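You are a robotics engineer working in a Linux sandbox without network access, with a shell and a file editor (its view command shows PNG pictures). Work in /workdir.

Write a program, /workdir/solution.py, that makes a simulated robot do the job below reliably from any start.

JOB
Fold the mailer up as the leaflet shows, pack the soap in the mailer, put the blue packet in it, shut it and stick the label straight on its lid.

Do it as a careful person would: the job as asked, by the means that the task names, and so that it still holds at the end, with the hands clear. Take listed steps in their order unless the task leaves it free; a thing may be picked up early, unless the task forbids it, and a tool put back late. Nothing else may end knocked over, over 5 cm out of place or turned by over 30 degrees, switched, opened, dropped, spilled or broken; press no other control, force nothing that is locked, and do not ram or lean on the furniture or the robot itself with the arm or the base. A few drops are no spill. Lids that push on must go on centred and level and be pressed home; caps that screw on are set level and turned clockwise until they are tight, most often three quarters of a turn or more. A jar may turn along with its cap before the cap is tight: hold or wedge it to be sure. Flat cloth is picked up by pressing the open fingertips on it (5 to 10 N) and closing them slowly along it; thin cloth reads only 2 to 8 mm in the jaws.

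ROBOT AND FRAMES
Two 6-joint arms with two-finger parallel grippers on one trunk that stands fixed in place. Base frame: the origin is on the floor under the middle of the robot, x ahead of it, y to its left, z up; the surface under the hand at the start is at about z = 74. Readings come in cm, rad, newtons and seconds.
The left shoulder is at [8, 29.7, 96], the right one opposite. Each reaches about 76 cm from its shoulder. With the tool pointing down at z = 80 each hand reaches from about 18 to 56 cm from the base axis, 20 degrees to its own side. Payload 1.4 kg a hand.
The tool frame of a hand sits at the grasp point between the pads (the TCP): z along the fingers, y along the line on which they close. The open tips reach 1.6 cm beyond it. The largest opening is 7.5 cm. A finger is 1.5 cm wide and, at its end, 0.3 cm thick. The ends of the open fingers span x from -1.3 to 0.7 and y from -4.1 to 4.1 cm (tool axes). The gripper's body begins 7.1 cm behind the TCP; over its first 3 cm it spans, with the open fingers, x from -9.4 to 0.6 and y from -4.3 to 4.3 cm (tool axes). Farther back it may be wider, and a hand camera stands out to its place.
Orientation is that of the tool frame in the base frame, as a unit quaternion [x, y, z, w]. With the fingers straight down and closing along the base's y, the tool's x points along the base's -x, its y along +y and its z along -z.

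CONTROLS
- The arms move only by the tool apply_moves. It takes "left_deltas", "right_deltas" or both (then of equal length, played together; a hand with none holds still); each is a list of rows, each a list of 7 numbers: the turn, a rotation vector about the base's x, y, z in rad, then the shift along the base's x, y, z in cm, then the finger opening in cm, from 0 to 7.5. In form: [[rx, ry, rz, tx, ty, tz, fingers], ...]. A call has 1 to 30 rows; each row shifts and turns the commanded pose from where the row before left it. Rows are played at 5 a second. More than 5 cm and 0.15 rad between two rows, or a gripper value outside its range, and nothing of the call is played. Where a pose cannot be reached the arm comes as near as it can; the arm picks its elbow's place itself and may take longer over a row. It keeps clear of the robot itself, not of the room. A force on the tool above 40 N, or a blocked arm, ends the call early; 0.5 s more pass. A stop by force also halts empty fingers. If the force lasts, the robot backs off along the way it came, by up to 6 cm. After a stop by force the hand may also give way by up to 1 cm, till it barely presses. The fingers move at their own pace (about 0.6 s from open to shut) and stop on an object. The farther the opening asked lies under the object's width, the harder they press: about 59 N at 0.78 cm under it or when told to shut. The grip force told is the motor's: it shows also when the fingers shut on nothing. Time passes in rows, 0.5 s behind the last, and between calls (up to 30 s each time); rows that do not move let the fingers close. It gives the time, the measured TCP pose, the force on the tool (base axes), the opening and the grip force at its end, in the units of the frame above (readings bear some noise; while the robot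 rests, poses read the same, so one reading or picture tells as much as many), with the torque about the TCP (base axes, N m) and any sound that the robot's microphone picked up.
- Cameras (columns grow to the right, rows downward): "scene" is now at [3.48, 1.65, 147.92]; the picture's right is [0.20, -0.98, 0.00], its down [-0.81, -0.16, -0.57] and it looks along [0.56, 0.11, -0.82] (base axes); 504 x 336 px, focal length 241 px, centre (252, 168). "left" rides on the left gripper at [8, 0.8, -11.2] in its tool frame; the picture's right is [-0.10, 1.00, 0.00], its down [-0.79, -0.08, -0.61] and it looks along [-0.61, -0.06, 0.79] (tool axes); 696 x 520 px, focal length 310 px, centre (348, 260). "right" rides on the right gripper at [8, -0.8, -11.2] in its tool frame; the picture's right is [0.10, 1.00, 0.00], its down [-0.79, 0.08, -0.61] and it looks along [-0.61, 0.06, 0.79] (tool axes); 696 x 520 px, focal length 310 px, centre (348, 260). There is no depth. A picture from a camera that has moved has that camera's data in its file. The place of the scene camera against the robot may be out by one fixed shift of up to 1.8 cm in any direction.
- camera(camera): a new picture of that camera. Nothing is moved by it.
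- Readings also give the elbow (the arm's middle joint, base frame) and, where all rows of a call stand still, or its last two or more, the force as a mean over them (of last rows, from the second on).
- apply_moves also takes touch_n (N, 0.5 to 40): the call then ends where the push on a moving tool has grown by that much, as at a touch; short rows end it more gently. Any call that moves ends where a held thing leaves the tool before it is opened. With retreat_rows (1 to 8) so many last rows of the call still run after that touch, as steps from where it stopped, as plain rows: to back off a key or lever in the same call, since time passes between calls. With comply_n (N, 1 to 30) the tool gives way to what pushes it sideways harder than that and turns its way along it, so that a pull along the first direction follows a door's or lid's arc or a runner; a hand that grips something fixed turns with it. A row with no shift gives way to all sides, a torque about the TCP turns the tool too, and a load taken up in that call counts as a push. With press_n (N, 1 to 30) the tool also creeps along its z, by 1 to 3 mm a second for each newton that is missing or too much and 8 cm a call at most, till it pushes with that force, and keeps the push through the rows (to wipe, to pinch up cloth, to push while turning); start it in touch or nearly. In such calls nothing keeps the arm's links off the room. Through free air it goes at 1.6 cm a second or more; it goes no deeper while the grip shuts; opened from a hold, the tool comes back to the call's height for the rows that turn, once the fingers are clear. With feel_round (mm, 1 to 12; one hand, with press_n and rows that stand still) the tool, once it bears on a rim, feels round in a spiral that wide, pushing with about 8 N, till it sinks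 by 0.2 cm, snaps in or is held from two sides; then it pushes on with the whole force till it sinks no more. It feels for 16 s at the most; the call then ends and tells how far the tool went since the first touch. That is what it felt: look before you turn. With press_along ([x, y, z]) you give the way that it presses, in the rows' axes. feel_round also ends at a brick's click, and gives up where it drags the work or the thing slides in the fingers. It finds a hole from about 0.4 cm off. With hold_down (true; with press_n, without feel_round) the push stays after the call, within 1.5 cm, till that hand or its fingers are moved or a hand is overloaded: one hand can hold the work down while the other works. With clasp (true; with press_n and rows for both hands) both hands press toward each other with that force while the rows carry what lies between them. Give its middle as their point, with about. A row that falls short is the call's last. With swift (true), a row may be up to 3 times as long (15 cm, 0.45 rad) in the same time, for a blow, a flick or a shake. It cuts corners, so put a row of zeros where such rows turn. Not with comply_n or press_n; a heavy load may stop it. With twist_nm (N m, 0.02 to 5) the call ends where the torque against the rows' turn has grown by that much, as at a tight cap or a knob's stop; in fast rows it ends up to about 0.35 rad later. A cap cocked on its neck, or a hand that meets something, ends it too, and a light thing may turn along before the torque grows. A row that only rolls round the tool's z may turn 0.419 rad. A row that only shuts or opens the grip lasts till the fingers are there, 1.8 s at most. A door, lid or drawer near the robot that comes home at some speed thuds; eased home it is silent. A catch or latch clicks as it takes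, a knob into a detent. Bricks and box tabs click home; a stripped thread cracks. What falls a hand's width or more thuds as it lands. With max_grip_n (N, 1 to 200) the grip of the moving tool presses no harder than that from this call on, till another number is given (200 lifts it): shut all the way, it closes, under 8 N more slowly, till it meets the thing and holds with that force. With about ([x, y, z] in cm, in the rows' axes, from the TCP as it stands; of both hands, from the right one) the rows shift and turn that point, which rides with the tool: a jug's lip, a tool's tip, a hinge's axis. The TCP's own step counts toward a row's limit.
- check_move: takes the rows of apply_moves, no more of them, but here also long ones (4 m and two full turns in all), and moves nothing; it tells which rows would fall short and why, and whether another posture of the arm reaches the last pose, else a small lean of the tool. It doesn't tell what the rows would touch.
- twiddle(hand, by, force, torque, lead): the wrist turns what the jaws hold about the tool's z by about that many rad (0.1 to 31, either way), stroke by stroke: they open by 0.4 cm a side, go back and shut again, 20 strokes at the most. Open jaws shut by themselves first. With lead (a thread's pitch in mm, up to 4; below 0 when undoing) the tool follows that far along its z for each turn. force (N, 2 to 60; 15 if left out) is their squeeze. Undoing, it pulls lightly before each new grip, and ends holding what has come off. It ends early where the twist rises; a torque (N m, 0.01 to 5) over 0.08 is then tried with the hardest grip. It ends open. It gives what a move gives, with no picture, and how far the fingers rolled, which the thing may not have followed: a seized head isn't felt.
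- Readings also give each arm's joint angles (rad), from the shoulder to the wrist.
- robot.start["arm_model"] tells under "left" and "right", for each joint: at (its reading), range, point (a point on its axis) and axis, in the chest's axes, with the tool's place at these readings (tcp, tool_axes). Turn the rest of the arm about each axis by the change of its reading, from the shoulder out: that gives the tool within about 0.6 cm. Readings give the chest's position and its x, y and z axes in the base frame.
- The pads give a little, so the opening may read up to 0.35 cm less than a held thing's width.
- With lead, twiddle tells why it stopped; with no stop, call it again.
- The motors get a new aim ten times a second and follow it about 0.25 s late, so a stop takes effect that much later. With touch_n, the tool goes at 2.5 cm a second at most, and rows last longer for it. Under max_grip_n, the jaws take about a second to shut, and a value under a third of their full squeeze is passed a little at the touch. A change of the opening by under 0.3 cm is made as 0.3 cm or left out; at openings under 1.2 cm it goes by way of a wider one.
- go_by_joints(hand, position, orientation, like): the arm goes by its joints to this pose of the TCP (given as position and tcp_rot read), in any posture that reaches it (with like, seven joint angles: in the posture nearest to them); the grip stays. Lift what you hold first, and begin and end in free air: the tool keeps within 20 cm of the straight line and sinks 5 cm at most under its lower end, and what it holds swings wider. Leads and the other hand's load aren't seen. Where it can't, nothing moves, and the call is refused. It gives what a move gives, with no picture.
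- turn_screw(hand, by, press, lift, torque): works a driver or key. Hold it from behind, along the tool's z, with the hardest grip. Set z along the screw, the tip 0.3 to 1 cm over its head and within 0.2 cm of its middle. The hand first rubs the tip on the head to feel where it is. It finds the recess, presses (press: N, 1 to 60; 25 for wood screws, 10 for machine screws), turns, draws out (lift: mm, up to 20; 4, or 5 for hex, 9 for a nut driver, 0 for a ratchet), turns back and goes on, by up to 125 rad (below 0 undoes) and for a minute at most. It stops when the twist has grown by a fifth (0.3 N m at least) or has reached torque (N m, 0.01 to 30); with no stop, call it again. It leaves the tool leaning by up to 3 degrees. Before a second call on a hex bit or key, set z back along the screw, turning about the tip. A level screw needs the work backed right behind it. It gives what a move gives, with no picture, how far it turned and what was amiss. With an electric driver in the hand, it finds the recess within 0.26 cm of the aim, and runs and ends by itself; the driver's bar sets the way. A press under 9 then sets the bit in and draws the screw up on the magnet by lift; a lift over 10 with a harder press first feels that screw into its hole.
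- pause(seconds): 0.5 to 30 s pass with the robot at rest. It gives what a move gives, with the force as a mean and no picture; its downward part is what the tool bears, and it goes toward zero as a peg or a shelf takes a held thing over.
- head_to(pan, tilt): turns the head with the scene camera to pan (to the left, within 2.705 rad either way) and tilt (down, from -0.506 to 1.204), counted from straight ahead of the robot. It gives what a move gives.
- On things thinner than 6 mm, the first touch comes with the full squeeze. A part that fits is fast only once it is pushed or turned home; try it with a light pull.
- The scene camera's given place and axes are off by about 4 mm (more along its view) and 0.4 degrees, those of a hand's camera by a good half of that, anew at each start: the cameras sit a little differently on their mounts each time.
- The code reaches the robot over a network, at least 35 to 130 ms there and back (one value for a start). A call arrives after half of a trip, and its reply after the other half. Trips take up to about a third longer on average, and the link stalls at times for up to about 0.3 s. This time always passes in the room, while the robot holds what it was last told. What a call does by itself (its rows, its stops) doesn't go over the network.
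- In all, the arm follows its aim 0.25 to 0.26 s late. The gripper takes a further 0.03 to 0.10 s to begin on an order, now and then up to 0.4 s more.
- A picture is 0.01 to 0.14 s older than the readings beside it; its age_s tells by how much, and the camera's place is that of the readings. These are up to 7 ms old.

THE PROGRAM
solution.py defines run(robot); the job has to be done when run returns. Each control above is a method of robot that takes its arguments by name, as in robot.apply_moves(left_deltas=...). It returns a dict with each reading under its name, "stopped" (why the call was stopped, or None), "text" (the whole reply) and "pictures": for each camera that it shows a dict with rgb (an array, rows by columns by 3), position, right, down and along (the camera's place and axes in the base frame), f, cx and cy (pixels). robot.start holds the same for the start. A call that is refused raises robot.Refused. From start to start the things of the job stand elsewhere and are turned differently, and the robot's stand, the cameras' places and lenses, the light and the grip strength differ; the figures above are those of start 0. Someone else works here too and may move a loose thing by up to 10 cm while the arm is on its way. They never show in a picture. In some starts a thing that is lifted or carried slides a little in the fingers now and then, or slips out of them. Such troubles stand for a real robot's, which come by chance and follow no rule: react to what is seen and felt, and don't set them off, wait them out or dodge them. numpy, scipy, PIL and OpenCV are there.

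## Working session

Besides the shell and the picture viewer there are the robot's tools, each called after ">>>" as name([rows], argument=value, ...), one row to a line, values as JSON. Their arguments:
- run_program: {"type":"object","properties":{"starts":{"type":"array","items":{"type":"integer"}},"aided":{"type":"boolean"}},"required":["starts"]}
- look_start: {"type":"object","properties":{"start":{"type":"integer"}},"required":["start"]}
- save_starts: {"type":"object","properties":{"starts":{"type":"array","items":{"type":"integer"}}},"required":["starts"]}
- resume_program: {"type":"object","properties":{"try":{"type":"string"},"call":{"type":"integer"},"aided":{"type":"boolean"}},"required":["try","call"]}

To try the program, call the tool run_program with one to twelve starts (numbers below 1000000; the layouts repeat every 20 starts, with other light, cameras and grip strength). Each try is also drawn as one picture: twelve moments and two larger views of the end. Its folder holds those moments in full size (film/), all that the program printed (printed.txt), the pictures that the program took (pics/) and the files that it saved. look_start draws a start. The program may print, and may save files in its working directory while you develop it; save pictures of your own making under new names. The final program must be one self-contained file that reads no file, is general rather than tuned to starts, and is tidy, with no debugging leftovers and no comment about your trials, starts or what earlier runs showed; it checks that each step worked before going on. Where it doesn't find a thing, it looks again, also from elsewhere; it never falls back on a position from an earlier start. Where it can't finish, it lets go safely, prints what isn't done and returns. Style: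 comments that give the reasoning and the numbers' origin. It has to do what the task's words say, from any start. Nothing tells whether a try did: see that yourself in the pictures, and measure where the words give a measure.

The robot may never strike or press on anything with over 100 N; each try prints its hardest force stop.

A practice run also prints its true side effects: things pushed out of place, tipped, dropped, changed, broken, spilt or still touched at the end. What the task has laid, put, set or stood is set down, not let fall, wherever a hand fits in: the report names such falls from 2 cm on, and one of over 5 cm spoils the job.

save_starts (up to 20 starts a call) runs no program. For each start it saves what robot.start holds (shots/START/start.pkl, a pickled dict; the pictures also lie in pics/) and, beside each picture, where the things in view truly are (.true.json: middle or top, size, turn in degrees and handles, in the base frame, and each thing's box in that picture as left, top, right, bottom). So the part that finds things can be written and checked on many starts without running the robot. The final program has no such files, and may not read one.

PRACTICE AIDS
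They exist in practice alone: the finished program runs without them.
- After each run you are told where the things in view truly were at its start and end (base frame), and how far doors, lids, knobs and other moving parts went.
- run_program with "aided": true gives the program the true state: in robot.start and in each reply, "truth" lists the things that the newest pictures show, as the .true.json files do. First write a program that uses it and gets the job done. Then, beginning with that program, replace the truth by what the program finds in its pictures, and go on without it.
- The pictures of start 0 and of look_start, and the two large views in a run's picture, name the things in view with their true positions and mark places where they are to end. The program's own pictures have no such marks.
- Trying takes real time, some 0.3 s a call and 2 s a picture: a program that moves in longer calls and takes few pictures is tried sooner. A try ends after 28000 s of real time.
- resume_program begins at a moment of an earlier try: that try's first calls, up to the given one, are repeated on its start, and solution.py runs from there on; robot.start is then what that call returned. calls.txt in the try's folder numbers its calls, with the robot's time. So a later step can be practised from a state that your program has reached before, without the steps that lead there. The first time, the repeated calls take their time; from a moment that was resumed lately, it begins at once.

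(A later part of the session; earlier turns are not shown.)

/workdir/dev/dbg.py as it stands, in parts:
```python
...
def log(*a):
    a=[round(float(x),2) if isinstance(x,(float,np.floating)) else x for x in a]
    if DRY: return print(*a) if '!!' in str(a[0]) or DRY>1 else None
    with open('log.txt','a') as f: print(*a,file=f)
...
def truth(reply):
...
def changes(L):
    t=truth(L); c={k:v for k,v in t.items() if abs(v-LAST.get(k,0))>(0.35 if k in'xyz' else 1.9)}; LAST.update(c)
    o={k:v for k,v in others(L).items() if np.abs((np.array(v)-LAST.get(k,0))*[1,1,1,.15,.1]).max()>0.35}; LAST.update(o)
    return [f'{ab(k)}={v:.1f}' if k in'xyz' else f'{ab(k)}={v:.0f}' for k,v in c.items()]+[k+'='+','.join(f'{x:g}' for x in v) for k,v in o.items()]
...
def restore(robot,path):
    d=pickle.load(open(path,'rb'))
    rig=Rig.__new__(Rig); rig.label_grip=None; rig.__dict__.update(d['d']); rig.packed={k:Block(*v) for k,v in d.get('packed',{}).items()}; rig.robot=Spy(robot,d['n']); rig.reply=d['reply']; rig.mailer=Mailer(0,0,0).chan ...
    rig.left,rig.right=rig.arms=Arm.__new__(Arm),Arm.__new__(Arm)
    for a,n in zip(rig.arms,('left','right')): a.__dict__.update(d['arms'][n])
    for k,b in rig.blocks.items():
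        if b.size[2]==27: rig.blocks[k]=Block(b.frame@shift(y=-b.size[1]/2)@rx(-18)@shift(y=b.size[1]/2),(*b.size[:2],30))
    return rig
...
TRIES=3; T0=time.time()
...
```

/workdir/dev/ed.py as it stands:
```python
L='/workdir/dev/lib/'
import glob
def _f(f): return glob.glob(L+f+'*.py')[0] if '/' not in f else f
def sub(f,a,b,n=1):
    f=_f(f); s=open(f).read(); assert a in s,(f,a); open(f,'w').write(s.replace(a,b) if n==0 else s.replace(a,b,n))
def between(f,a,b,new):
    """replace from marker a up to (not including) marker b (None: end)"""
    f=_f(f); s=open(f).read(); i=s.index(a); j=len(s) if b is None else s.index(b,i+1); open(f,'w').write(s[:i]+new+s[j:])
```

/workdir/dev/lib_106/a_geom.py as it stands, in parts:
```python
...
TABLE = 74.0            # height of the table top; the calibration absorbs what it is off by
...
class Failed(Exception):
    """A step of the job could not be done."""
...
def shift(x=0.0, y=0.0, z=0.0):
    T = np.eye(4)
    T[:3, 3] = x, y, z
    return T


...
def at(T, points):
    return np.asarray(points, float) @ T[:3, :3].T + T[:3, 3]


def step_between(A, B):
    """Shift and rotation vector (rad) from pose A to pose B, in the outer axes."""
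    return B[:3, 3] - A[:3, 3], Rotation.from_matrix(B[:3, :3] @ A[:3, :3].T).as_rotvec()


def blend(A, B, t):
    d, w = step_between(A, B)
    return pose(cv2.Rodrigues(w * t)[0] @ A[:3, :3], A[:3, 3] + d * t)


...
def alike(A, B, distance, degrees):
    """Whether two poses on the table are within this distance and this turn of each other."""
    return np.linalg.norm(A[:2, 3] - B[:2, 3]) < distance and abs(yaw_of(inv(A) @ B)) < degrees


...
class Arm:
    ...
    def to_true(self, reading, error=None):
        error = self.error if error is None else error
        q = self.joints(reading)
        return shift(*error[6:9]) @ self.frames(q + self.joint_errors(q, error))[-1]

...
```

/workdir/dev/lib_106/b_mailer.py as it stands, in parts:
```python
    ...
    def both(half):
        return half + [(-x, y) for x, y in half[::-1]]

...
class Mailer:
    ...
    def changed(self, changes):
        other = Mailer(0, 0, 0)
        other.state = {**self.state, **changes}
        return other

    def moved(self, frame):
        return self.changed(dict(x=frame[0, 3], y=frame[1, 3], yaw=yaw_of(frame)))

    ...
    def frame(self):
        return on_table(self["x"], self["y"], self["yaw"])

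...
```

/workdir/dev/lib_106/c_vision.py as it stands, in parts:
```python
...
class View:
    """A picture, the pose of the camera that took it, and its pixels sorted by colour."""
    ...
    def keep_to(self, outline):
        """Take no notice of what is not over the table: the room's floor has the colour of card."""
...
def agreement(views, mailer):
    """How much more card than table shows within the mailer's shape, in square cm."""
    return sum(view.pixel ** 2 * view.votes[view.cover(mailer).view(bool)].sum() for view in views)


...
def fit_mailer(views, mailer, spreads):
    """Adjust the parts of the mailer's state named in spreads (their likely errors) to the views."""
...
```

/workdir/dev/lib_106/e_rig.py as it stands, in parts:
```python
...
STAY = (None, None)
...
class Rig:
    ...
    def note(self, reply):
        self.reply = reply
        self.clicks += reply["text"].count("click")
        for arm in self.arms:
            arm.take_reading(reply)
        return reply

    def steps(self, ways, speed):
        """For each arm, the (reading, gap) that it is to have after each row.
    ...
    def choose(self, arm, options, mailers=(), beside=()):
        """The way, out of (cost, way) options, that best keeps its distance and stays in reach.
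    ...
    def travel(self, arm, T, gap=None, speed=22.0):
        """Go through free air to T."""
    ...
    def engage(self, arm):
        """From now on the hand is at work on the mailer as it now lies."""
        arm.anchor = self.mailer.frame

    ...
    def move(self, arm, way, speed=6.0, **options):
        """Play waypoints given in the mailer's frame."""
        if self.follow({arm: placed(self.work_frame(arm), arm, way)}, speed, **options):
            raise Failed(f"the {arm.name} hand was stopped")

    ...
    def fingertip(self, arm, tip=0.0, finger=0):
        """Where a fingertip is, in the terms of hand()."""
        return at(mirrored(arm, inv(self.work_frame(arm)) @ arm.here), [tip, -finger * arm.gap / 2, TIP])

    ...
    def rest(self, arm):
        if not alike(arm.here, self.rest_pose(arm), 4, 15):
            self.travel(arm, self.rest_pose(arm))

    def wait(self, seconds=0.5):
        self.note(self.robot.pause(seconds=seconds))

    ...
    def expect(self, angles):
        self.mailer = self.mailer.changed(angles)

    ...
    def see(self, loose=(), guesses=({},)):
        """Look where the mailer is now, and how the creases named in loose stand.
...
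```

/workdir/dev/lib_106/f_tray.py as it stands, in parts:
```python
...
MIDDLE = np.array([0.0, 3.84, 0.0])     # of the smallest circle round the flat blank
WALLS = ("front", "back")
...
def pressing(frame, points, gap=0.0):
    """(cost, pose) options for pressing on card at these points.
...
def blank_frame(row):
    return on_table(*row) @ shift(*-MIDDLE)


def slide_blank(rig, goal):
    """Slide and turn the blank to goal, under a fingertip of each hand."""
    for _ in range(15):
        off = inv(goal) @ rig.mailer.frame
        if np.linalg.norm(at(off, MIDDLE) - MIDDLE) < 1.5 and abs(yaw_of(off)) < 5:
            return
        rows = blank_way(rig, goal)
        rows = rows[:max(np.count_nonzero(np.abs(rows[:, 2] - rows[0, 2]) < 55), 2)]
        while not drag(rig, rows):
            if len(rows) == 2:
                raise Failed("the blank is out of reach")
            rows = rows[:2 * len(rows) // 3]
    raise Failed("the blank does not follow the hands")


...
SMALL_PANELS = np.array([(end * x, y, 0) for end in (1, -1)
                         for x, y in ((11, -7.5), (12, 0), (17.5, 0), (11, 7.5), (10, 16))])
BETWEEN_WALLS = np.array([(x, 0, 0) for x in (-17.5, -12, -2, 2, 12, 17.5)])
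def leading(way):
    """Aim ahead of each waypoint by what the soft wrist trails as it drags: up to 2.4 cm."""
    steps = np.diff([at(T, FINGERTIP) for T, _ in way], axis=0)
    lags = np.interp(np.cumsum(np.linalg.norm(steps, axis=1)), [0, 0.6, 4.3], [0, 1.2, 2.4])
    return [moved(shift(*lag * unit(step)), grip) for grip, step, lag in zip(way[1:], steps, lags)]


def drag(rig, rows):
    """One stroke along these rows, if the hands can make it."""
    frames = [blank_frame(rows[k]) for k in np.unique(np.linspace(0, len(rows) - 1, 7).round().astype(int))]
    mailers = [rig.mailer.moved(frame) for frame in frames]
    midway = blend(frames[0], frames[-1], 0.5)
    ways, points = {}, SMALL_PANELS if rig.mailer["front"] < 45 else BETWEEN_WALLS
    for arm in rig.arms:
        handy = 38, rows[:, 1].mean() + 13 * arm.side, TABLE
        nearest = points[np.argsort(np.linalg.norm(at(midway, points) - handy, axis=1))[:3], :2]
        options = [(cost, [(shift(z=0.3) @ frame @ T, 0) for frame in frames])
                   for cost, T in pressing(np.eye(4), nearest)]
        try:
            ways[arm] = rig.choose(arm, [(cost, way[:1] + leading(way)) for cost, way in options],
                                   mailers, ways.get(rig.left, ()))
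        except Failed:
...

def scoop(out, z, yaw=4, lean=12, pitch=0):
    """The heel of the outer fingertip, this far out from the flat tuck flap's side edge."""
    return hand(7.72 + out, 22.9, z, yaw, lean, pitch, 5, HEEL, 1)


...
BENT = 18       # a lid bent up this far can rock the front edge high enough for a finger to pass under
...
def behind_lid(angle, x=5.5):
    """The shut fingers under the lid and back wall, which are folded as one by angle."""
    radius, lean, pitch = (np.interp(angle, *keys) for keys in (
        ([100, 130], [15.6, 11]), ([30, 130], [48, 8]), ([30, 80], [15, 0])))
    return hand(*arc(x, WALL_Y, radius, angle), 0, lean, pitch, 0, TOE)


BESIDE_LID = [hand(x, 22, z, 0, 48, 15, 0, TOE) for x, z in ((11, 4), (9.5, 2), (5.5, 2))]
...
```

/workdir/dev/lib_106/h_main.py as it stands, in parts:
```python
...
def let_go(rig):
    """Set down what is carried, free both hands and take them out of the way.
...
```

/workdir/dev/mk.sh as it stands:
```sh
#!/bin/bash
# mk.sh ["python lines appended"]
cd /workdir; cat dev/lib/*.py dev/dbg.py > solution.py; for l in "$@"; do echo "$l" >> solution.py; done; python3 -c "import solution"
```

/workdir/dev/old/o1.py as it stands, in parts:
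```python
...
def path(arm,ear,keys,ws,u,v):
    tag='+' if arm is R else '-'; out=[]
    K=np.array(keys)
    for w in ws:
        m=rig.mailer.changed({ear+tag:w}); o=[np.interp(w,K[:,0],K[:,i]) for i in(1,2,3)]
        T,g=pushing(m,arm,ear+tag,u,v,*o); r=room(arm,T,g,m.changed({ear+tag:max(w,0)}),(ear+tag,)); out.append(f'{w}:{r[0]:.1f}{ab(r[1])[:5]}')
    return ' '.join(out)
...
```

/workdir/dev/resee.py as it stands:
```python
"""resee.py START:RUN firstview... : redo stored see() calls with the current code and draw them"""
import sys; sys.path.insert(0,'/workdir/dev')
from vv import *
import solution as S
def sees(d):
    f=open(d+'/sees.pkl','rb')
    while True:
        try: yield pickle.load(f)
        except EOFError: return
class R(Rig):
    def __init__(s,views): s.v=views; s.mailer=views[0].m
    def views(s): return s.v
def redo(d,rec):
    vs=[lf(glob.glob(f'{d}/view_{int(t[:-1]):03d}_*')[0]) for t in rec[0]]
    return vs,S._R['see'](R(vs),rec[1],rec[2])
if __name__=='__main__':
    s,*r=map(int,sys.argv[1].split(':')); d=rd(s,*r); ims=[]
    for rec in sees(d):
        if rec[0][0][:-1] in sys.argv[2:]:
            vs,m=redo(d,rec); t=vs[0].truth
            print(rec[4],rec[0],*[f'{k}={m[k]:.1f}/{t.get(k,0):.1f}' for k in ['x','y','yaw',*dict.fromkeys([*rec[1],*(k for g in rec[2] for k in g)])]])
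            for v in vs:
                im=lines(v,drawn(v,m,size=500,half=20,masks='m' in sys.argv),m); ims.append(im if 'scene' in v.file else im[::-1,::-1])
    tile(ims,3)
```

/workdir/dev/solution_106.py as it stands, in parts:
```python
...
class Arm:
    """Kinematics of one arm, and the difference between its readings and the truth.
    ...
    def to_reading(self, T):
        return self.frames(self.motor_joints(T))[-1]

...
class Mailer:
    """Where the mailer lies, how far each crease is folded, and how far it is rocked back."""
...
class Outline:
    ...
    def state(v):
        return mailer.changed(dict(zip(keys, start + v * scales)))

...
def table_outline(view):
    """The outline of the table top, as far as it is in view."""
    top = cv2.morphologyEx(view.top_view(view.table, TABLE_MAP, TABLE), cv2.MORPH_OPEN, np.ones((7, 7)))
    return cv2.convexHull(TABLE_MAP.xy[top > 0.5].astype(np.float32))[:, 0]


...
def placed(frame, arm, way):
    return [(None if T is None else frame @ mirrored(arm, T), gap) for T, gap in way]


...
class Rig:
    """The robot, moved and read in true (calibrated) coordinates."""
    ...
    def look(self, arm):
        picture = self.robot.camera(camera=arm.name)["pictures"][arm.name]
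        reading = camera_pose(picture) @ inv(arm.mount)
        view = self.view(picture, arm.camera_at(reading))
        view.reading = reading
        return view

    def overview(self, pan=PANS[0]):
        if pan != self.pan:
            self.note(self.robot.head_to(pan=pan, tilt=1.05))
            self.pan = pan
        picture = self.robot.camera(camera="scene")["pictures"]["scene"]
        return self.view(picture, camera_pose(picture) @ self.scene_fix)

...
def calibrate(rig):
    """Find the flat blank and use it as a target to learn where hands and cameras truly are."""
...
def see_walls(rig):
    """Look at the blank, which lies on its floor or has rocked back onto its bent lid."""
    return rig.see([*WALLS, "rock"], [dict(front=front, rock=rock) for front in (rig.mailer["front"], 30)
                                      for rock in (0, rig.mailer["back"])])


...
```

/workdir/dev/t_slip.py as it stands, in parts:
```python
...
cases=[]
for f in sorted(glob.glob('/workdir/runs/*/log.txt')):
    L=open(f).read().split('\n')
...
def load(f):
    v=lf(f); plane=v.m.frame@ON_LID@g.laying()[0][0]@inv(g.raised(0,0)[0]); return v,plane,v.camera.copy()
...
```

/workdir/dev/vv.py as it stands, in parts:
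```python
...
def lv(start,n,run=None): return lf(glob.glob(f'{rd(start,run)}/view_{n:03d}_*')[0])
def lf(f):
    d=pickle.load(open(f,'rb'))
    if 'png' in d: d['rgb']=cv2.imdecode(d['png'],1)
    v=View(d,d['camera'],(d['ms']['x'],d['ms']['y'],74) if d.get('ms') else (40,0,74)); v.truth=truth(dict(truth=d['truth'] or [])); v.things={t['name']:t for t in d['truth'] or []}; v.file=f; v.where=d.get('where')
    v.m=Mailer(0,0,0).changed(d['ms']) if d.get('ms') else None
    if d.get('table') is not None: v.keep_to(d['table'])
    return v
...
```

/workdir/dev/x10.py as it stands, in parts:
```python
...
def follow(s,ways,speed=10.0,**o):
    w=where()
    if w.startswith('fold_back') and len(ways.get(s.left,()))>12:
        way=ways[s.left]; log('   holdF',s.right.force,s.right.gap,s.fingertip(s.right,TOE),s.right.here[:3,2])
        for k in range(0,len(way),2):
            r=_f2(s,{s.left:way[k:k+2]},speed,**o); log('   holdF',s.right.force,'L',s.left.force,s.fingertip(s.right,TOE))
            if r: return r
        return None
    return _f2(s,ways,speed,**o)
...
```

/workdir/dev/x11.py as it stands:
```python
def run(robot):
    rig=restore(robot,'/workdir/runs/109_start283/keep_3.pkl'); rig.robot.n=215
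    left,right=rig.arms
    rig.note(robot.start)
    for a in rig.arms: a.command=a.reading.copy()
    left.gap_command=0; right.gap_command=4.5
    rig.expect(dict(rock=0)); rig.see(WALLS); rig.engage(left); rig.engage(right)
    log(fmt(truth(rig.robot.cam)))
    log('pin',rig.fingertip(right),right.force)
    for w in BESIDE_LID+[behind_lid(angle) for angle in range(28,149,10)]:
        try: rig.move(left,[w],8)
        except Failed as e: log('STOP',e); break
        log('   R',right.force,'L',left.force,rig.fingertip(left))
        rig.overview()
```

```bash
cd /workdir && python3 - <<'E'
import sys; sys.path.insert(0,'dev')
from ed import *
sub('f_','''    ways, points = {}, SMALL_PANELS if rig.mailer["front"] < 45 else BETWEEN_WALLS
''','''    flat = rig.mailer["front"] < 45 and rig.mailer["back"] <= BENT       # pressed, a raised lid would kink
    ways, points = {}, SMALL_PANELS if flat else BETWEEN_WALLS
''')
sub('f_','''    rig.see(WALLS)
    rig.engage(left)
    rig.move(left, BESIDE_LID + [behind_lid(angle) for angle in range(28, 149, 10)], 8)
    rig.wait(10)
    rig.move(left, [behind_lid(angle) for angle in range(140, 55, -10)], 8)
    left.anchor = None
    rig.see(WALLS, [dict(back=82), dict(back=55), {}])
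''','''    pinned, bend = rig.see(WALLS).frame, rig.mailer["back"]
    rig.engage(left)
    rig.move(left, BESIDE_LID, 8)
    # Look on the way: the push can turn the blank round the holding hand, and in the end off the table.
    for first, last in ((28, 58), (68, 88)):
        rig.move(left, [behind_lid(angle) for angle in range(first, last + 1, 10)], 8)
        if not alike(rig.see(["back"], [dict(back=last), dict(back=45)]).frame, pinned, 4, 9):
            rig.expect(dict(back=max(bend, 0.6 * rig.mailer["back"])))
            raise Failed("the blank turned under the hand")
    rig.move(left, [behind_lid(angle) for angle in range(98, 149, 10)], 8)
    rig.wait(10)
    rig.move(left, [behind_lid(angle) for angle in range(140, 55, -10)], 8)
    left.anchor = None
    # The last guess: the lid's crease has given way instead of the wall's.
    rig.see(WALLS, [dict(back=82, lid=0), dict(back=55, lid=0), dict(back=bend, lid=0), dict(back=40, lid=60)])
''')
E
dev/mk.sh && cat > dev/x12.py <<'E'
import sys; sys.path.insert(0,'/workdir/dev')
from resee import *
G=[dict(back=82,lid=0),dict(back=55,lid=0),dict(back=25,lid=0),dict(back=40,lid=60)]
def margins(vs,m):
    sp={"x":1.0,"y":1.0,"yaw":4.0,'front':6.,'back':6.}
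    fits=[fit_mailer(vs,m.changed(g),sp) for g in G]; a=np.array([agreement(vs,f) for f in fits])
    return np.round(a-a[0],1),[round(f['back']) for f in fits]
for d in sorted(glob.glob('/workdir/runs/*')):
    if int(d.split('/')[-1][:3])<74 or not os.path.exists(d+'/sees.pkl'): continue
    for rec in sees(d):
        if rec[4].startswith('fold_back') and len(rec[2])==3:
            try: vs=[lf(glob.glob(f'{d}/view_{int(t[:-1]):03d}_*')[0]) for t in rec[0]]
            except IndexError: continue
            print(d[14:],rec[0],*margins(vs,vs[0].m),round(vs[0].truth.get('back',-1)))
# the failed one
import json
v0=lv(283,216,112)
im=np.array(Image.open('/workdir/runs/107_start283/pics/249_scene.png').convert('RGB'))
v=View(dict(rgb=im,f=v0.f,cx=v0.centre[0]+.5,cy=v0.centre[1]+.5),v0.camera,v0.m.frame[:3,3]); v.keep_to(pickle.load(open(v0.file,'rb'))['table'])
print('failed',*margins([v],v0.m))
E
python3 dev/x12.py
```

```text
074_start80 ['138s'] [  0.    0.  -25.6  -8.4] [83, 83, -12, 32] 82
074_start81 ['212s'] [  0.   -0.2 -19.4  -5.4] [84, 84, -16, 34] 82
074_start86 ['208s'] [  0.    0.  -27.1  -9.1] [82, 82, -16, 31] 82
074_start87 ['120s'] [  0.    0.  -23.8 -10.4] [86, 86, -20, 36] 82
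074_start89 ['175s'] [  0.    0.  -19.   -7.4] [85, 85, -17, 34] 82
074_start91 ['192s'] [  0.   -0.2 -15.6  -7.4] [82, 82, -14, 31] 82
074_start94 ['170s'] [  0.    0.  -21.5  -9.2] [85, 85, -16, 34] 82
074_start95 ['154s'] [  0.    0.  -29.6 -13.6] [82, 82, -14, 31] 82
074_start96 ['185s'] [  0.    0.  -22.7  -9.2] [82, 82, -14, 31] 82
074_start97 ['146s'] [  0.    0.  -32.   -7.3] [82, 82, -18, 32] 82
074_start99 ['166s'] [  0.    0.  -17.3  -7.4] [82, 82, -14, 31] 81
082_start100 ['166s'] [  0.    0.  -23.   -9.2] [84, 84, -17, 33] 82
082_start101 ['161s'] [  0.    0.1 -26.5  -7.6] [81, 82, -15, 31] 82
082_start102 ['142s'] [  0.    0.  -28.8 -10.5] [83, 83, -16, 32] 82
082_start103 ['143s'] [  0.    0.  -23.9  -9. ] [83, 83, -13, 32] 82
082_start104 ['112s'] [  0.    0.  -21.3  -7.4] [82, 82, -15, 31] 82
082_start105 ['168s'] [  0.    0.  -23.3  -8.4] [83, 83, -13, 32] 82
082_start108 ['189s'] [  0.    0.  -18.4  -9.1] [84, 84, -19, 34] 82
082_start110 ['167s'] [  0.    0.  -17.6  -8.9] [86, 86, -20, 36] 83
082_start112 ['174s'] [  0.    0.  -21.4  -5.9] [82, 82, -11, 30] 82
082_start116 ['166s'] [  0.    0.  -31.6  -9.8] [83, 83, -14, 32] 82
087_start113 ['130s'] [  0.    0.  -21.4  -6.1] [84, 84, -19, 34] 82
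088_start113 ['131s'] [  0.    0.  -19.   -7.7] [85, 85, -20, 35] 82
089_start106 ['191s'] [  0.    0.  -19.8  -9.1] [83, 83, -14, 32] 82
089_start107 ['131s'] [  0.    0.  -22.4  -6.3] [85, 85, -16, 35] 82
089_start109 ['192s'] [  0.    0.  -18.3  -8.2] [84, 84, -14, 33] 82
089_start114 ['166s'] [  0.    0.  -23.3  -7.4] [84, 84, -15, 34] 82
089_start115 ['168s'] [  0.    0.  -30.   -6.5] [83, 83, -17, 32] 82
089_start117 ['167s'] [  0.    0.  -33.6  -9.2] [85, 85, -18, 34] 82
089_start118 ['162s'] [  0.    0.  -17.1  -6.7] [84, 84, -16, 33] 82
089_start119 ['183s'] [  0.    0.  -22.6 -10.4] [81, 81, -13, 30] 82
089_start123 ['145s'] [  0.    0.  -24.4 -10.4] [83, 83, -16, 32] 82
089_start131 ['175s'] [  0.    0.  -18.9  -8.7] [84, 84, -18, 34] 82
089_start132 ['187s'] [  0.    0.  -22.4  -8.7] [83, 83, -12, 31] 82
089_start133 ['129s'] [  0.    0.  -26.9 -12.6] [85, 85, -17, 35] 82
096_start215 ['172s'] [  0.    0.  -20.3  -9.6] [84, 84, -20, 33] 82
105_start254 ['166s'] [  0.    0.  -21.7  -8.2] [84, 84, -14, 33] 82
105_start256 ['179s'] [  0.    0.  -28.3  -7.5] [84, 84, -19, 34] 82
105_start259 ['202s'] [  0.    0.  -21.4  -7.3] [82, 82, -11, 31] 82
109_start281 ['203s'] [  0.    0.  -23.4 -10.3] [82, 82, -14, 31] 82
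109_start283 ['166s'] [  0.    0.  -24.9  -8.9] [84, 84, -17, 33] 82
failed [  0.    0.  -30.4  16.2] [90, 90, -9, 40]
```

```bash
cd /workdir && cat > dev/x13.py <<'E'
_hold=hold; WEAK=[7]
def hold(rig, arm, points, gaps, force, *a):
    if WEAK: return _hold(rig,arm,points,[2.5],WEAK.pop(),*a)
    return _hold(rig,arm,points,gaps,force,*a)
UNTIL=3
E
dev/rs 109:283:3 109:281:3 105:254:3 "$(cat dev/x13.py)"
```

```text
109_start283 137
109_start281 175
105_start254 149
```

>>> resume_program(try="109_start283", call=137, aided=true)

```text
start 283: the program ran to its end; ended at 406 s after 65 calls; force stops 0; side effects: none; picture: runs/113_start283/film.png
truly, at the start (base frame, cm): mailer middle [37.1, 0.1, 74.1], turned -84.0 degrees; soap middle [57.1, 25.3, 74.9], turned -99.0 degrees; mailer inside top [37.5, 0.1, 74.3], turned -84.0 degrees; blue packet middle [35.8, 36.7, 74.8], turned -66.0 degrees; label middle [54.3, -26.1, 81.5], turned -86.0 degrees; mailer right front ear middle [30.6, -11.9, 74.1], turned to -0.0 degrees (shut 90.0, open 0.0); mailer right outer wall middle [38.3, -11.8, 74.1], turned to -0.0 degrees (shut 90.0, open 0.0); mailer right wall top middle [38.7, -14.8, 74.1], turned to -0.0 degrees (shut 90.0, open 0.0); mailer front wall middle [29.3, -0.7, 74.1], turned to 0.0 degrees (shut 90.0, open 0.0); mailer right inner wall middle [39.0, -17.7, 74.1], turned to 0.0 degrees (shut 90.0, open 0.0); mailer right back ear middle [45.9, -10.2, 74.1], turned to 0.0 degrees (shut 90.0, open 0.0); mailer back wall middle [44.8, 0.9, 74.1], turned to -0.0 degrees (shut 90.0, open 0.0); folded red t-shirt middle [41.9, 55.5, 77.1], turned -89.0 degrees; mailer left front ear middle [28.3, 10.4, 74.1], turned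 to -0.0 degrees (shut 90.0, open 0.0); mailer right lid wing middle [53.6, -8.3, 74.1], turned to 0.0 degrees (shut 90.0, open 0.0); mailer left outer wall middle [35.8, 12.0, 74.1], turned to -0.0 degrees (shut 90.0, open 0.0)
truly, at the end (base frame, cm): mailer middle [32.7, 5.4, 74.1], turned -96.0 degrees; soap middle [50.7, 36.9, 74.9], turned -180.0 degrees; mailer inside top [33.1, 5.4, 74.3], turned -96.0 degrees; blue packet middle [35.8, 36.7, 74.8], turned -66.0 degrees; label middle [54.3, -26.1, 81.5], turned -86.0 degrees; mailer right inner wall middle [30.8, -12.4, 74.2], turned to 0.3 degrees (shut 90.0, open 0.0); mailer right wall top middle [31.1, -9.5, 74.2], turned to -0.3 degrees (shut 90.0, open 0.0); mailer right outer wall middle [31.5, -6.5, 74.2], turned to 0.0 degrees (shut 90.0, open 0.0); mailer right front ear middle [26.1, -5.2, 76.6], turned to -1.2 degrees (shut 90.0, open 0.0); mailer right back ear middle [37.1, -6.3, 76.6], turned to -1.1 degrees (shut 90.0, open 0.0); mailer left lid wing middle [40.0, 14.8, 84.5], turned to 0.0 degrees (shut 90.0, open 0.0); mailer tuck flap middle [39.3, 4.7, 91.6], turned to 1.2 degrees (shut 90.0, open 0.0); mailer lid middle [38.9, 4.8, 84.4], turned to 4.8 degrees (shut 90.0, open 0.0); mailer right lid wing middle [37.8, -5.3, 84.5], turned to 0.0 degrees (shut 90.0, open 0.0); mailer left back ear middle [39.4, 16.0, 76.6], turned to -1.1 degrees (shut 90.0, open 0.0); mailer back wall middle [38.2, 4.8, 76.8], turned to 81.7 degrees (shut 90.0, open 0.0)
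truly, parts that move: mailer right front ear turns from 90 (shut) to 0 (open) degrees: -0 at the start, -12.1 to -0 on the way, -1.2 at the end; mailer right outer wall turns from 90 (shut) to 0 (open) degrees: -0 at the start, -0 to 2.8 on the way, 0 at the end; mailer right wall top turns from 90 (shut) to 0 (open) degrees: -0 at the start, -0.3 to 2.9 on the way, -0.3 at the end; mailer front wall turns from 90 (shut) to 0 (open) degrees: 0 at the start, 0 to 142.2 on the way, 84.1 at the end; mailer right inner wall turns from 90 (shut) to 0 (open) degrees: 0 at the start, 0 to 2.2 on the way, 0.3 at the end; mailer right back ear turns from 90 (shut) to 0 (open) degrees: 0 at the start, -6.7 to 0 on the way, -1.1 at the end; mailer back wall turns from 90 (shut) to 0 (open) degrees: -0 at the start, -0 to 87 on the way, 81.7 at the end; mailer left front ear turns from 90 (shut) to 0 (open) degrees: -0 at the start, -12.1 to -0 on the way, -1.3 at the end
```

```bash
cd /workdir && cut -c1-170 runs/113_start283/log.txt
```

```text
RESUME /workdir/runs/109_start283/keep_3.pkl 0.17
STEP 3 folding the back wall call 137 t=269 real=0
   SEE see_walls:2 138s,139r x=33.9(-0.1) y=5.4(+0.0) yaw=-99(-0.1) front=89(+5) back=25(+0) rock=25(-0) mis=0.000 1s | x=34.0 y=5.4 yaw=-99 tilt=25 z=2.2 front=84 back=2
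275 fold_back:6 approach L |
286 hold:9 travel R |
288 hold:10 go R | x=33.5 tilt=1 z=0.1
289 hold:11 press R |
290 hold:11 press R F-1,-1,4 |
291 hold:11 press R F-1,-0,5 |
292 hold:11 press R F-2,-2,9 |
   SEE fold_back:10 148s x=34.0(+0.5) y=5.2(-0.2) yaw=-99(-0.1) front=78(-7) back=25 mis=0.000 0s |
294 fold_back:12 move L |
296 fold_back:15 move L e0.4,0.1,-0.2 | x=33.0 yaw=-97 tilt=8 z=1.8 inner+=2 rim+=3 side+=3 lid=5 back=49
   SEE fold_back:16 151s x=34.3(+1.3) y=6.4(+0.9) yaw=-100(-3.0) back=34(-15) mis=0.007 0s |
299 fold_back:15 move L e0.6,0.3,-0.2 | tilt=6 z=1.4 lid=9 back=76
   SEE fold_back:16 153s,154l x=33.6(+0.9) y=5.2(-0.4) yaw=-99(-3.0) back=80(+4) mis=0.003 1s |
302 fold_back:19 move L e0.5,-0.2,0.2 F4,0,5 | x=26.5 y=6.3 yaw=-77 tilt=0 z=-0.1 inner+=0 rim+=-0 back=87 side+=0
313 fold_back:20 wait |
317 fold_back:21 move L F-4,-0,0 | lid=4 back=46
   SEE fold_back:24 158s x=26.9(+0.5) y=6.1(-0.2) yaw=-78(-0.4) front=73(-11) back=49(+2) lid=0(-4) mis=0.000 1s |
319 fold_back:25 lift_off R |
!! TROUBLE 3 the blank slid away under the hand ['fold_back'] x=26.5 y=6.3 yaw=-77.3 back=46 front=84 lid=4
323 let_go:21 rest L |
328 let_go:21 rest R |
STEP 3 folding the back wall call 161 t=328 real=69
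   SEE see_walls:2 162s x=27.0(+0.5) y=6.1(-0.2) yaw=-77(-0.4) front=77 back=49 rock=-0(-0) mis=0.000 1s |
338 drag:19 travel L |
343 drag:19 travel R |
   SEE drag:21 166s,167l,168r x=26.9(+0.4) y=6.1(-0.2) yaw=-78(-0.4) mis=0.000 0s |
345 drag:22 follow L R |
351 drag:23 follow L e-1.3,0.5,-0.4 R e-0.4,0.0,-0.2 F-2,-1,7 | x=32.4 y=5.7 yaw=-92
352 drag:25 follow L e0.0,0.1,-0.8 R e-0.0,-0.1,-0.5 |
   SEE drag:26 172s,173l,174r x=33.1(+0.7) y=5.6(-0.1) yaw=-92(-0.1) floor=0 front=77 back=49 lid=0 tuck=0 fe+=0(+1) be+=0(+1) wing+=0 side+=0(+0) rim+=0(+0) inner+=0(-0)
355 drag:19 travel L |
359 drag:19 travel R |
   SEE drag:21 177s,178l x=32.9(+0.5) y=5.5(-0.2) yaw=-91(+0.4) mis=0.000 0s |
360 drag:22 follow L R |
363 drag:23 follow L e-1.2,0.6,-0.4 R e1.5,0.7,-0.3 F3,1,4 | x=32.7 yaw=-96
364 drag:25 follow L e-0.0,-0.0,-0.4 R e0.1,-0.1,-0.7 |
   SEE drag:26 182s,183l x=33.3(+0.6) y=5.4(-0.1) yaw=-96(+0.5) floor=0 front=77 back=49 lid=0 tuck=0 fe+=0(+1) be+=0(+1) wing+=0 side+=0(+0) rim+=0(+0) inner+=0(-0) fe-=
371 fold_back:6 approach L | back=44
373 hold:9 travel R |
374 hold:10 go R |
375 hold:11 press R |
377 hold:11 press R e-0.1,-0.0,0.5 F-0,-1,14 |
378 hold:11 press R e-0.1,-0.0,0.7 F1,-2,17 |
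379 hold:11 press R e-0.1,-0.0,0.8 F0,-4,25 |
   SEE fold_back:10 191s x=33.2(+0.5) y=5.2(-0.2) yaw=-96(-0.3) front=74(-11) back=46 mis=0.000 0s |
381 fold_back:12 move L |
384 fold_back:15 move L | tilt=4 z=0.8 side+=3 back=58
   SEE fold_back:16 194s x=33.5(+0.8) y=5.2(-0.2) yaw=-98(-1.7) back=59(+1) mis=0.000 0s |
386 fold_back:15 move L | lid=8 back=82
   SEE fold_back:16 196s,197l x=33.6(+0.9) y=4.7(-0.7) yaw=-99(-2.5) back=85(+3) mis=0.001 0s |
389 fold_back:19 move L | tilt=0 z=0.1 lid=17 side+=0 be+=-3
400 fold_back:20 wait | lid=14 be+=-7
404 fold_back:21 move L | be+=-1 lid=5
   SEE fold_back:24 201s x=33.2(+0.5) y=5.2(-0.2) yaw=-96(-0.2) front=70 back=85(+3) lid=0(-5) mis=0.000 0s |
406 fold_back:25 lift_off R |
DONE x=32.7 y=5.7 yaw=-95.8 back=82 front=84 lid=5
UNTIL call 202
END 405.7 real 162
```

```bash
cd /workdir && ls runs/107_start283/pics | grep png | head -22 | tr '\n' ' '; cat runs/107_start283/pics/176_scene.json | head -c 600; cat > dev/x14.py <<'E'
import sys; sys.path.insert(0,'/workdir/dev'); sys.path.insert(0,'/workdir')
import solution_106 as S, glob, json, pickle, numpy as np
from PIL import Image
K=pickle.load(open('/workdir/runs/109_start283/keep_3.pkl','rb'))
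def pic(f):
    j=json.load(open(f[:-3]+'json')); j['rgb']=np.array(Image.open(f).convert('RGB')); return j
class Fake:
    def __init__(s): s.files=[f for f in sorted(glob.glob('/workdir/runs/107_start283/pics/*.png')) if '/000_' not in f]
    def apply_moves(s,**k): return {**K['reply'],'stopped':None}
    def head_to(s,**k): return K['reply']
    def camera(s,camera):
        f=s.files.pop(0); assert camera in f,(camera,f); return dict(pictures={camera:pic(f)})
rig=S.Rig.__new__(S.Rig); rig.__dict__.update(K['d']); rig.robot=Fake(); rig.blocks={}; rig.mailer=None; rig.table=None; rig.pan=None
rig.left,rig.right=rig.arms=S.Arm.__new__(S.Arm),S.Arm.__new__(S.Arm)
for a,n in zip(rig.arms,('left','right')): a.__dict__.update(K['arms'][n])
old=rig.left.error.copy()
rig.mailer=S.calibrate(rig); rig.table=S.table_outline(rig.overview())
np.set_printoptions(precision=2,suppress=True,linewidth=200); print(old,rig.left.error,sep='\n')
def skip(n): rig.robot.files=[f for f in rig.robot.files if int(f.split('/')[-1][:3])>=n]
rig.mailer=S.Mailer(0,0,0).changed(K['ms'])
rig.views=lambda:[rig.overview(),rig.look(rig.right)]
skip(163); S.see_walls(rig); m=S.see_walls(rig); print({k:round(v,2) for k,v in m.state.items() if v})
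cmd=rig.left.to_reading(S.placed(m.frame,rig.left,[S.BESIDE_LID[0]])[0][0])
rig.expect(dict(rock=0)); rig.views=lambda:[rig.overview()]; m=rig.see(S.WALLS); print({k:round(v,2) for k,v in m.state.items() if v})
pickle.dump(dict(errors=[a.error for a in rig.arms],cmd=cmd,ms=m.state,fix=rig.scene_fix),open('/workdir/dev/r283.pkl','wb'))
E
python3 dev/x14.py
```

```text
000_left.png 000_right.png 000_scene.png 004_scene.png 008_left.png 011_left.png 013_left.png 016_left.png 018_left.png 021_left.png 023_left.png 029_right.png 032_right.png 034_right.png 037_right.png 039_right.png 042_right.png 044_right.png 047_scene.png 048_scene.png 049_scene.png 050_scene.png {"position": [2.93, 0.75, 147.25], "right": [0.098, -0.9952, 0.0001], "down": [-0.8639, -0.0851, -0.4964], "along": [0.494, 0.0486, -0.8681], "f": 249.8, "cx": 252.0, "cy": 168.0, "age_s": 0.036}[-0.18  0.21  0.11  0.76 -0.34  1.27  0.73  0.03  0.12  0.13 -0.14  0.4   0.08  0.04  0.01]
[-0.21  0.17  0.18  0.74 -0.34  1.27  0.73  0.02  0.13  0.12 -0.17  0.4   0.08  0.03  0.  ]
{'front': np.float64(90.18), 'back': np.float64(24.66), 'x': np.float64(33.77), 'y': np.float64(5.45), 'yaw': np.float64(-99.03), 'rock': np.float64(23.95)}
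{'front': np.float64(81.53), 'back': np.float64(24.9), 'x': np.float64(33.73), 'y': np.float64(5.27), 'yaw': np.float64(-98.9)}
```

```bash
cd /workdir && cat > dev/x11.py <<'E'
def run(robot):
    rig=restore(robot,'/workdir/runs/109_start283/keep_3.pkl'); rig.robot.n=148; Z=pickle.load(open('/workdir/dev/r283.pkl','rb'))
    left,right=rig.arms
    rig.note(robot.start)
    for a,e in zip(rig.arms,Z['errors']): a.command=a.reading.copy(); a.error=e
    log(step_between(left.command,Z['cmd'])); left.command=Z['cmd']
    left.gap_command=0; right.gap_command=4.5
    rig.mailer=rig.mailer.changed(Z['ms']).changed(dict(rock=0)); rig.engage(left); rig.engage(right)
    way=BESIDE_LID+[behind_lid(angle) for angle in range(28,149,10)]
    st=rig.steps({left:placed(left.anchor,left,way)},8)[left]
    for a,b in CUTS:
        try: r=rig.follow({left:[(left.to_true(T),g) for T,g in st[a:b]]},12)
        except Failed as e: log('STOP',e)
        log('   R',b,r,right.force,rig.fingertip(right),'L',left.force,rig.fingertip(left))
        rig.overview()
        log('   ',*changes(rig.robot.cam))
        if r: break
E
dev/mk.sh "$(cat dev/x11.py)" "CUTS=[(0,30)]"
```

```text
(no output)
```

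>>> resume_program(try="107_start283", call=148, aided=true)

```text
start 283: the program ran to its end; ended at 311 s after 2 calls; force stops 0; side effects: pk box lid is still touched; pk box right inner is still touched; picture: runs/114_start283/film.png
truly, at the start (base frame, cm): mailer middle [37.1, 0.1, 74.1], turned -84.0 degrees; soap middle [57.1, 25.3, 74.9], turned -99.0 degrees; mailer inside top [37.5, 0.1, 74.3], turned -84.0 degrees; blue packet middle [35.8, 36.7, 74.8], turned -66.0 degrees; label middle [54.3, -26.1, 81.5], turned -86.0 degrees; mailer right front ear middle [30.6, -11.9, 74.1], turned to -0.0 degrees (shut 90.0, open 0.0); mailer right outer wall middle [38.3, -11.8, 74.1], turned to -0.0 degrees (shut 90.0, open 0.0); mailer right wall top middle [38.7, -14.8, 74.1], turned to -0.0 degrees (shut 90.0, open 0.0); mailer front wall middle [29.3, -0.7, 74.1], turned to 0.0 degrees (shut 90.0, open 0.0); mailer right inner wall middle [39.0, -17.7, 74.1], turned to 0.0 degrees (shut 90.0, open 0.0); mailer right back ear middle [45.9, -10.2, 74.1], turned to 0.0 degrees (shut 90.0, open 0.0); mailer back wall middle [44.8, 0.9, 74.1], turned to -0.0 degrees (shut 90.0, open 0.0); folded red t-shirt middle [41.9, 55.5, 77.1], turned -89.0 degrees; mailer left front ear middle [28.3, 10.4, 74.1], turned to -0.0 degrees (shut 90.0, open 0.0); mailer right lid wing middle [53.6, -8.3, 74.1], turned to 0.0 degrees (shut 90.0, open 0.0); mailer left outer wall middle [35.8, 12.0, 74.1], turned to -0.0 degrees (shut 90.0, open 0.0)
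truly, at the end (base frame, cm): mailer middle [33.2, 5.5, 74.2], turned -99.0 degrees; soap middle [50.8, 36.8, 74.9], turned -89.0 degrees; blue packet middle [35.8, 36.7, 74.8], turned -66.0 degrees; label middle [54.3, -26.1, 81.5], turned -86.0 degrees; mailer right inner wall middle [30.5, -12.2, 74.1], turned to 0.3 degrees (shut 90.0, open 0.0); mailer right wall top middle [30.9, -9.3, 74.2], turned to -0.3 degrees (shut 90.0, open 0.0); mailer left lid wing middle [34.0, 15.6, 82.7], turned to 0.0 degrees (shut 90.0, open 0.0); mailer right outer wall middle [31.4, -6.4, 74.2], turned to 0.0 degrees (shut 90.0, open 0.0); mailer lid middle [32.5, 5.6, 82.6], turned to 7.4 degrees (shut 90.0, open 0.0); mailer right front ear middle [26.1, -4.8, 76.6], turned to -1.3 degrees (shut 90.0, open 0.0); mailer right back ear middle [35.3, -6.2, 76.3], turned to -1.4 degrees (shut 90.0, open 0.0); mailer tuck flap middle [28.0, 6.2, 88.3], turned to -0.2 degrees (shut 90.0, open 0.0); mailer right lid wing middle [30.9, -4.4, 82.7], turned to 0.0 degrees (shut 90.0, open 0.0); mailer back wall middle [36.9, 4.9, 76.4], turned to 121.0 degrees (shut 90.0, open 0.0); mailer left front ear middle [29.5, 17.4, 76.6], turned to -1.3 degrees (shut 90.0, open 0.0); mailer front wall middle [27.8, 6.3, 76.8], turned to 84.3 degrees (shut 90.0, open 0.0)
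truly, parts that move: mailer right front ear turns from 90 (shut) to 0 (open) degrees: -0 at the start, -1.3 to -0 on the way, -1.3 at the end; mailer right outer wall turns from 90 (shut) to 0 (open) degrees: -0 at the start, -0 to -0 on the way, 0 at the end; mailer right wall top turns from 90 (shut) to 0 (open) degrees: -0 at the start, -0.3 to -0 on the way, -0.3 at the end; mailer front wall turns from 90 (shut) to 0 (open) degrees: 0 at the start, 0 to 84.3 on the way, 84.3 at the end; mailer right inner wall turns from 90 (shut) to 0 (open) degrees: 0 at the start, 0 to 0.3 on the way, 0.3 at the end; mailer right back ear turns from 90 (shut) to 0 (open) degrees: 0 at the start, -1.4 to 0 on the way, -1.4 at the end; mailer back wall turns from 90 (shut) to 0 (open) degrees: -0 at the start, -0 to 121 on the way, 121 at the end; mailer left front ear turns from 90 (shut) to 0 (open) degrees: -0 at the start, -1.3 to -0 on the way, -1.3 at the end
```

```bash
cd /workdir && cut -c1-200 runs/114_start283/log.txt
```

```text
(array([-0.02, -0.13,  0.11]), array([-0.  , -0.  , -0.01]))
311 run:11 follow L e0.6,-0.2,0.1 | x=33.2 y=5.5 yaw=-99 lid=8 back=121 soap=50.8,36.8,74.9,-89,0 packet=35.8,36.7,74.8,-66,0 label=54.3,-26.1,81.5,-86,0
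   R 30 None [ 2.4 -2.4 24.3] [17.82 -1.42  0.27] L [1.8 0.  0.7] [ 5.39 -0.52  9.13]
    front=84
```

```bash
cd /workdir && cat > dev/x15.py <<'E'
def _p(rig):
    Z=pickle.load(open('/workdir/dev/r283.pkl','rb')); rig.robot.n=149; rig.note(rig.robot.start); rig.scene_fix=Z['fix']
    rig.mailer=rig.mailer.changed(Z['ms']).changed(dict(rock=0))
    for a,e,g in zip(rig.arms,Z['errors'],(0,4.5)): a.error=e; a.gap_command=g; rig.engage(a)
    let_go(rig)
PATCH=_p; UNTIL=3; RESUME='/workdir/runs/109_start283/keep_3.pkl'; TRIES=2
E
dev/mk.sh "$(cat dev/x15.py)"
```

```text
(no output)
```

>>> resume_program(try="107_start283", call=149, aided=true)

```text
start 283: the program ran to its end; ended at 343 s after 7 calls; force stops 1, the hardest at 40 N; side effects: none; picture: runs/115_start283/film.png
truly, at the start (base frame, cm): mailer middle [37.1, 0.1, 74.1], turned -84.0 degrees; soap middle [57.1, 25.3, 74.9], turned -99.0 degrees; mailer inside top [37.5, 0.1, 74.3], turned -84.0 degrees; blue packet middle [35.8, 36.7, 74.8], turned -66.0 degrees; label middle [54.3, -26.1, 81.5], turned -86.0 degrees; mailer right front ear middle [30.6, -11.9, 74.1], turned to -0.0 degrees (shut 90.0, open 0.0); mailer right outer wall middle [38.3, -11.8, 74.1], turned to -0.0 degrees (shut 90.0, open 0.0); mailer right wall top middle [38.7, -14.8, 74.1], turned to -0.0 degrees (shut 90.0, open 0.0); mailer front wall middle [29.3, -0.7, 74.1], turned to 0.0 degrees (shut 90.0, open 0.0); mailer right inner wall middle [39.0, -17.7, 74.1], turned to 0.0 degrees (shut 90.0, open 0.0); mailer right back ear middle [45.9, -10.2, 74.1], turned to 0.0 degrees (shut 90.0, open 0.0); mailer back wall middle [44.8, 0.9, 74.1], turned to -0.0 degrees (shut 90.0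, open 0.0); folded red t-shirt middle [41.9, 55.5, 77.1], turned -89.0 degrees; mailer left front ear middle [28.3, 10.4, 74.1], turned to -0.0 degrees (shut 90.0, open 0.0); mailer right lid wing middle [53.6, -8.3, 74.1], turned to 0.0 degrees (shut 90.0, open 0.0); mailer left outer wall middle [35.8, 12.0, 74.1], turned to -0.0 degrees (shut 90.0, open 0.0)
truly, at the end (base frame, cm): mailer middle [18.5, 1.4, 74.2], turned -48.0 degrees; soap middle [50.8, 36.8, 74.9], turned -89.0 degrees; mailer inside top [18.8, 1.7, 74.3], turned -48.0 degrees; blue packet middle [35.8, 36.7, 74.8], turned -66.0 degrees; label middle [54.3, -26.1, 81.5], turned -86.0 degrees; folded red t-shirt middle [41.9, 55.5, 77.1], turned -89.0 degrees; folded red t-shirt middle [42.2, 55.9, 75.0], turned -91.0 degrees; mailer left lid wing middle [21.9, 18.0, 80.2], turned to 0.0 degrees (shut 90.0, open 0.0); bottle cap middle [38.7, -80.5, 75.1], turned 90.0 degrees; mailer tuck flap middle [32.9, 14.3, 84.5], turned to 0.7 degrees (shut 90.0, open 0.0); mailer left back ear middle [16.4, 14.6, 75.6], turned to 0.0 degrees (shut 90.0, open 0.0); mailer lid middle [28.6, 10.4, 80.2], turned to 0.7 degrees (shut 90.0, open 0.0)
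truly, parts that move: mailer right front ear turns from 90 (shut) to 0 (open) degrees: -0 at the start, -1.3 to -0 on the way, -1.3 at the end; mailer right outer wall turns from 90 (shut) to 0 (open) degrees: -0 at the start, -0 to -0 on the way, 0 at the end; mailer right wall top turns from 90 (shut) to 0 (open) degrees: -0 at the start, -0.2 to -0 on the way, -0.2 at the end; mailer front wall turns from 90 (shut) to 0 (open) degrees: 0 at the start, 0 to 85.5 on the way, 84.3 at the end; mailer right inner wall turns from 90 (shut) to 0 (open) degrees: 0 at the start, 0 to 0.3 on the way, 0.2 at the end; mailer right back ear turns from 90 (shut) to 0 (open) degrees: 0 at the start, -1.3 to 0 on the way, -1.3 at the end; mailer back wall turns from 90 (shut) to 0 (open) degrees: -0 at the start, -0 to 37.5 on the way, 35.7 at the end; mailer left front ear turns from 90 (shut) to 0 (open) degrees: -0 at the start, -0 to -0 on the way, -0 at the end
```

```bash
cd /workdir && cut -c1-170 runs/115_start283/log.txt
```

```text
311 let_go:12 follow L | x=18.5 y=1.4 yaw=-48 front=84 back=36 soap=50.8,36.8,74.9,-89,0 packet=35.8,36.7,74.8,-66,0 label=54.3,-26.1,81.5,-86,0
315 let_go:17 follow L |
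319 let_go:17 follow R |
322 let_go:21 rest L |
327 let_go:21 rest R |
STEP 3 folding the back wall call 154 t=327 real=10
   SEE see_walls:2 155s x=19.1(+0.6) y=1.2(-0.2) yaw=-48(-0.4) front=81 back=36 rock=0(+0) mis=0.000 3s |
!! TROUBLE 3 the blank is out of reach ['fold_back', 'slide_blank'] x=18.5 y=1.4 yaw=-48.2 back=36 front=84
STEP 3 folding the back wall call 155 t=327 real=27
   SEE see_walls:2 156s x=19.1(+0.6) y=1.2(-0.2) yaw=-48(-0.4) front=81 back=36 rock=0(+0) mis=0.000 0s |
!! TROUBLE 3 the blank is out of reach ['fold_back', 'slide_blank'] x=18.5 y=1.4 yaw=-48.2 back=36 front=84
GAVE UP
```

```bash
cd /workdir && python3 - <<'E'
import sys; sys.path.insert(0,'dev')
from ed import *
sub('f_','''        while not drag(rig, rows):
            if len(rows) == 2:
                raise Failed("the blank is out of reach")
            rows = rows[:2 * len(rows) // 3]
    raise Failed("the blank does not follow the hands")
''','''        while not drag(rig, rows, rig.arms):
            if len(rows) == 2:
                tow(rig, rows[0], at(goal, MIDDLE)[:2] - rows[0, :2])
                break
            rows = rows[:2 * len(rows) // 3]
    raise Failed("the blank does not follow the hands")


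def tow(rig, row, step):
    """One hand alone cannot turn the blank, but it can bring it part of the way, within reach of both."""
    for arm in rig.arms:
        rig.rest(arm)
    rows = np.linspace(row, row + np.r_[0.6 * step, 0], 7)
    if np.linalg.norm(step) < 3 or not any(drag(rig, rows, [arm]) for arm in rig.arms):
        raise Failed("the blank is out of reach")
''')
between('f_','def drag(rig, rows):','def scoop(','''def drag(rig, rows, arms):
    """One stroke along these rows, if the hands can make it."""
    frames = [blank_frame(rows[k]) for k in np.unique(np.linspace(0, len(rows) - 1, 7).round().astype(int))]
    mailers = [rig.mailer.moved(frame) for frame in frames]
    midway = blend(frames[0], frames[-1], 0.5)
    flat = rig.mailer["front"] < 45 and rig.mailer["back"] <= BENT      # pressed, a raised lid would kink
    ways, points = {}, SMALL_PANELS if flat else BETWEEN_WALLS
    for arm in arms:
        handy = 38, rows[:, 1].mean() + 13 * arm.side, TABLE
        nearest = points[np.argsort(np.linalg.norm(at(midway, points) - handy, axis=1))[:3], :2]
        options = [(cost, [(shift(z=0.3) @ frame @ T, 0) for frame in frames])
                   for cost, T in pressing(np.eye(4), nearest)]
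        try:
            ways[arm] = rig.choose(arm, [(cost, way[:1] + leading(way)) for cost, way in options],
                                   mailers, ways.get(rig.left, ()))
        except Failed:
            return False
        points = points[np.linalg.norm(at(frames[0], points) - ways[arm][0][0][:3, 3], axis=1) > 18]
    for arm in arms:
        rig.travel(arm, shift(z=2.7) @ ways[arm][0][0], 0)
        rig.engage(arm)
    if alike(rig.see().frame, frames[0], 1, 3):         # else it has been moved meanwhile
        rig.follow({arm: way[:1] for arm, way in ways.items()})
        rig.follow({arm: [STAY] * 5 + way[1:] + [STAY] for arm, way in ways.items()}, 4,
                   press_n=5, press_along=[0, 0, -1])
        rig.follow({arm: [(shift(z=3) @ arm.here, 0)] for arm in arms})
        rig.see(guesses=[mailer.state for mailer in mailers[::-3]])
    for arm in arms:
        arm.command, arm.anchor = arm.reading.copy(), None
    return True


''')
E
dev/mk.sh "$(cat dev/x15.py)"
```

```text
(no output)
```

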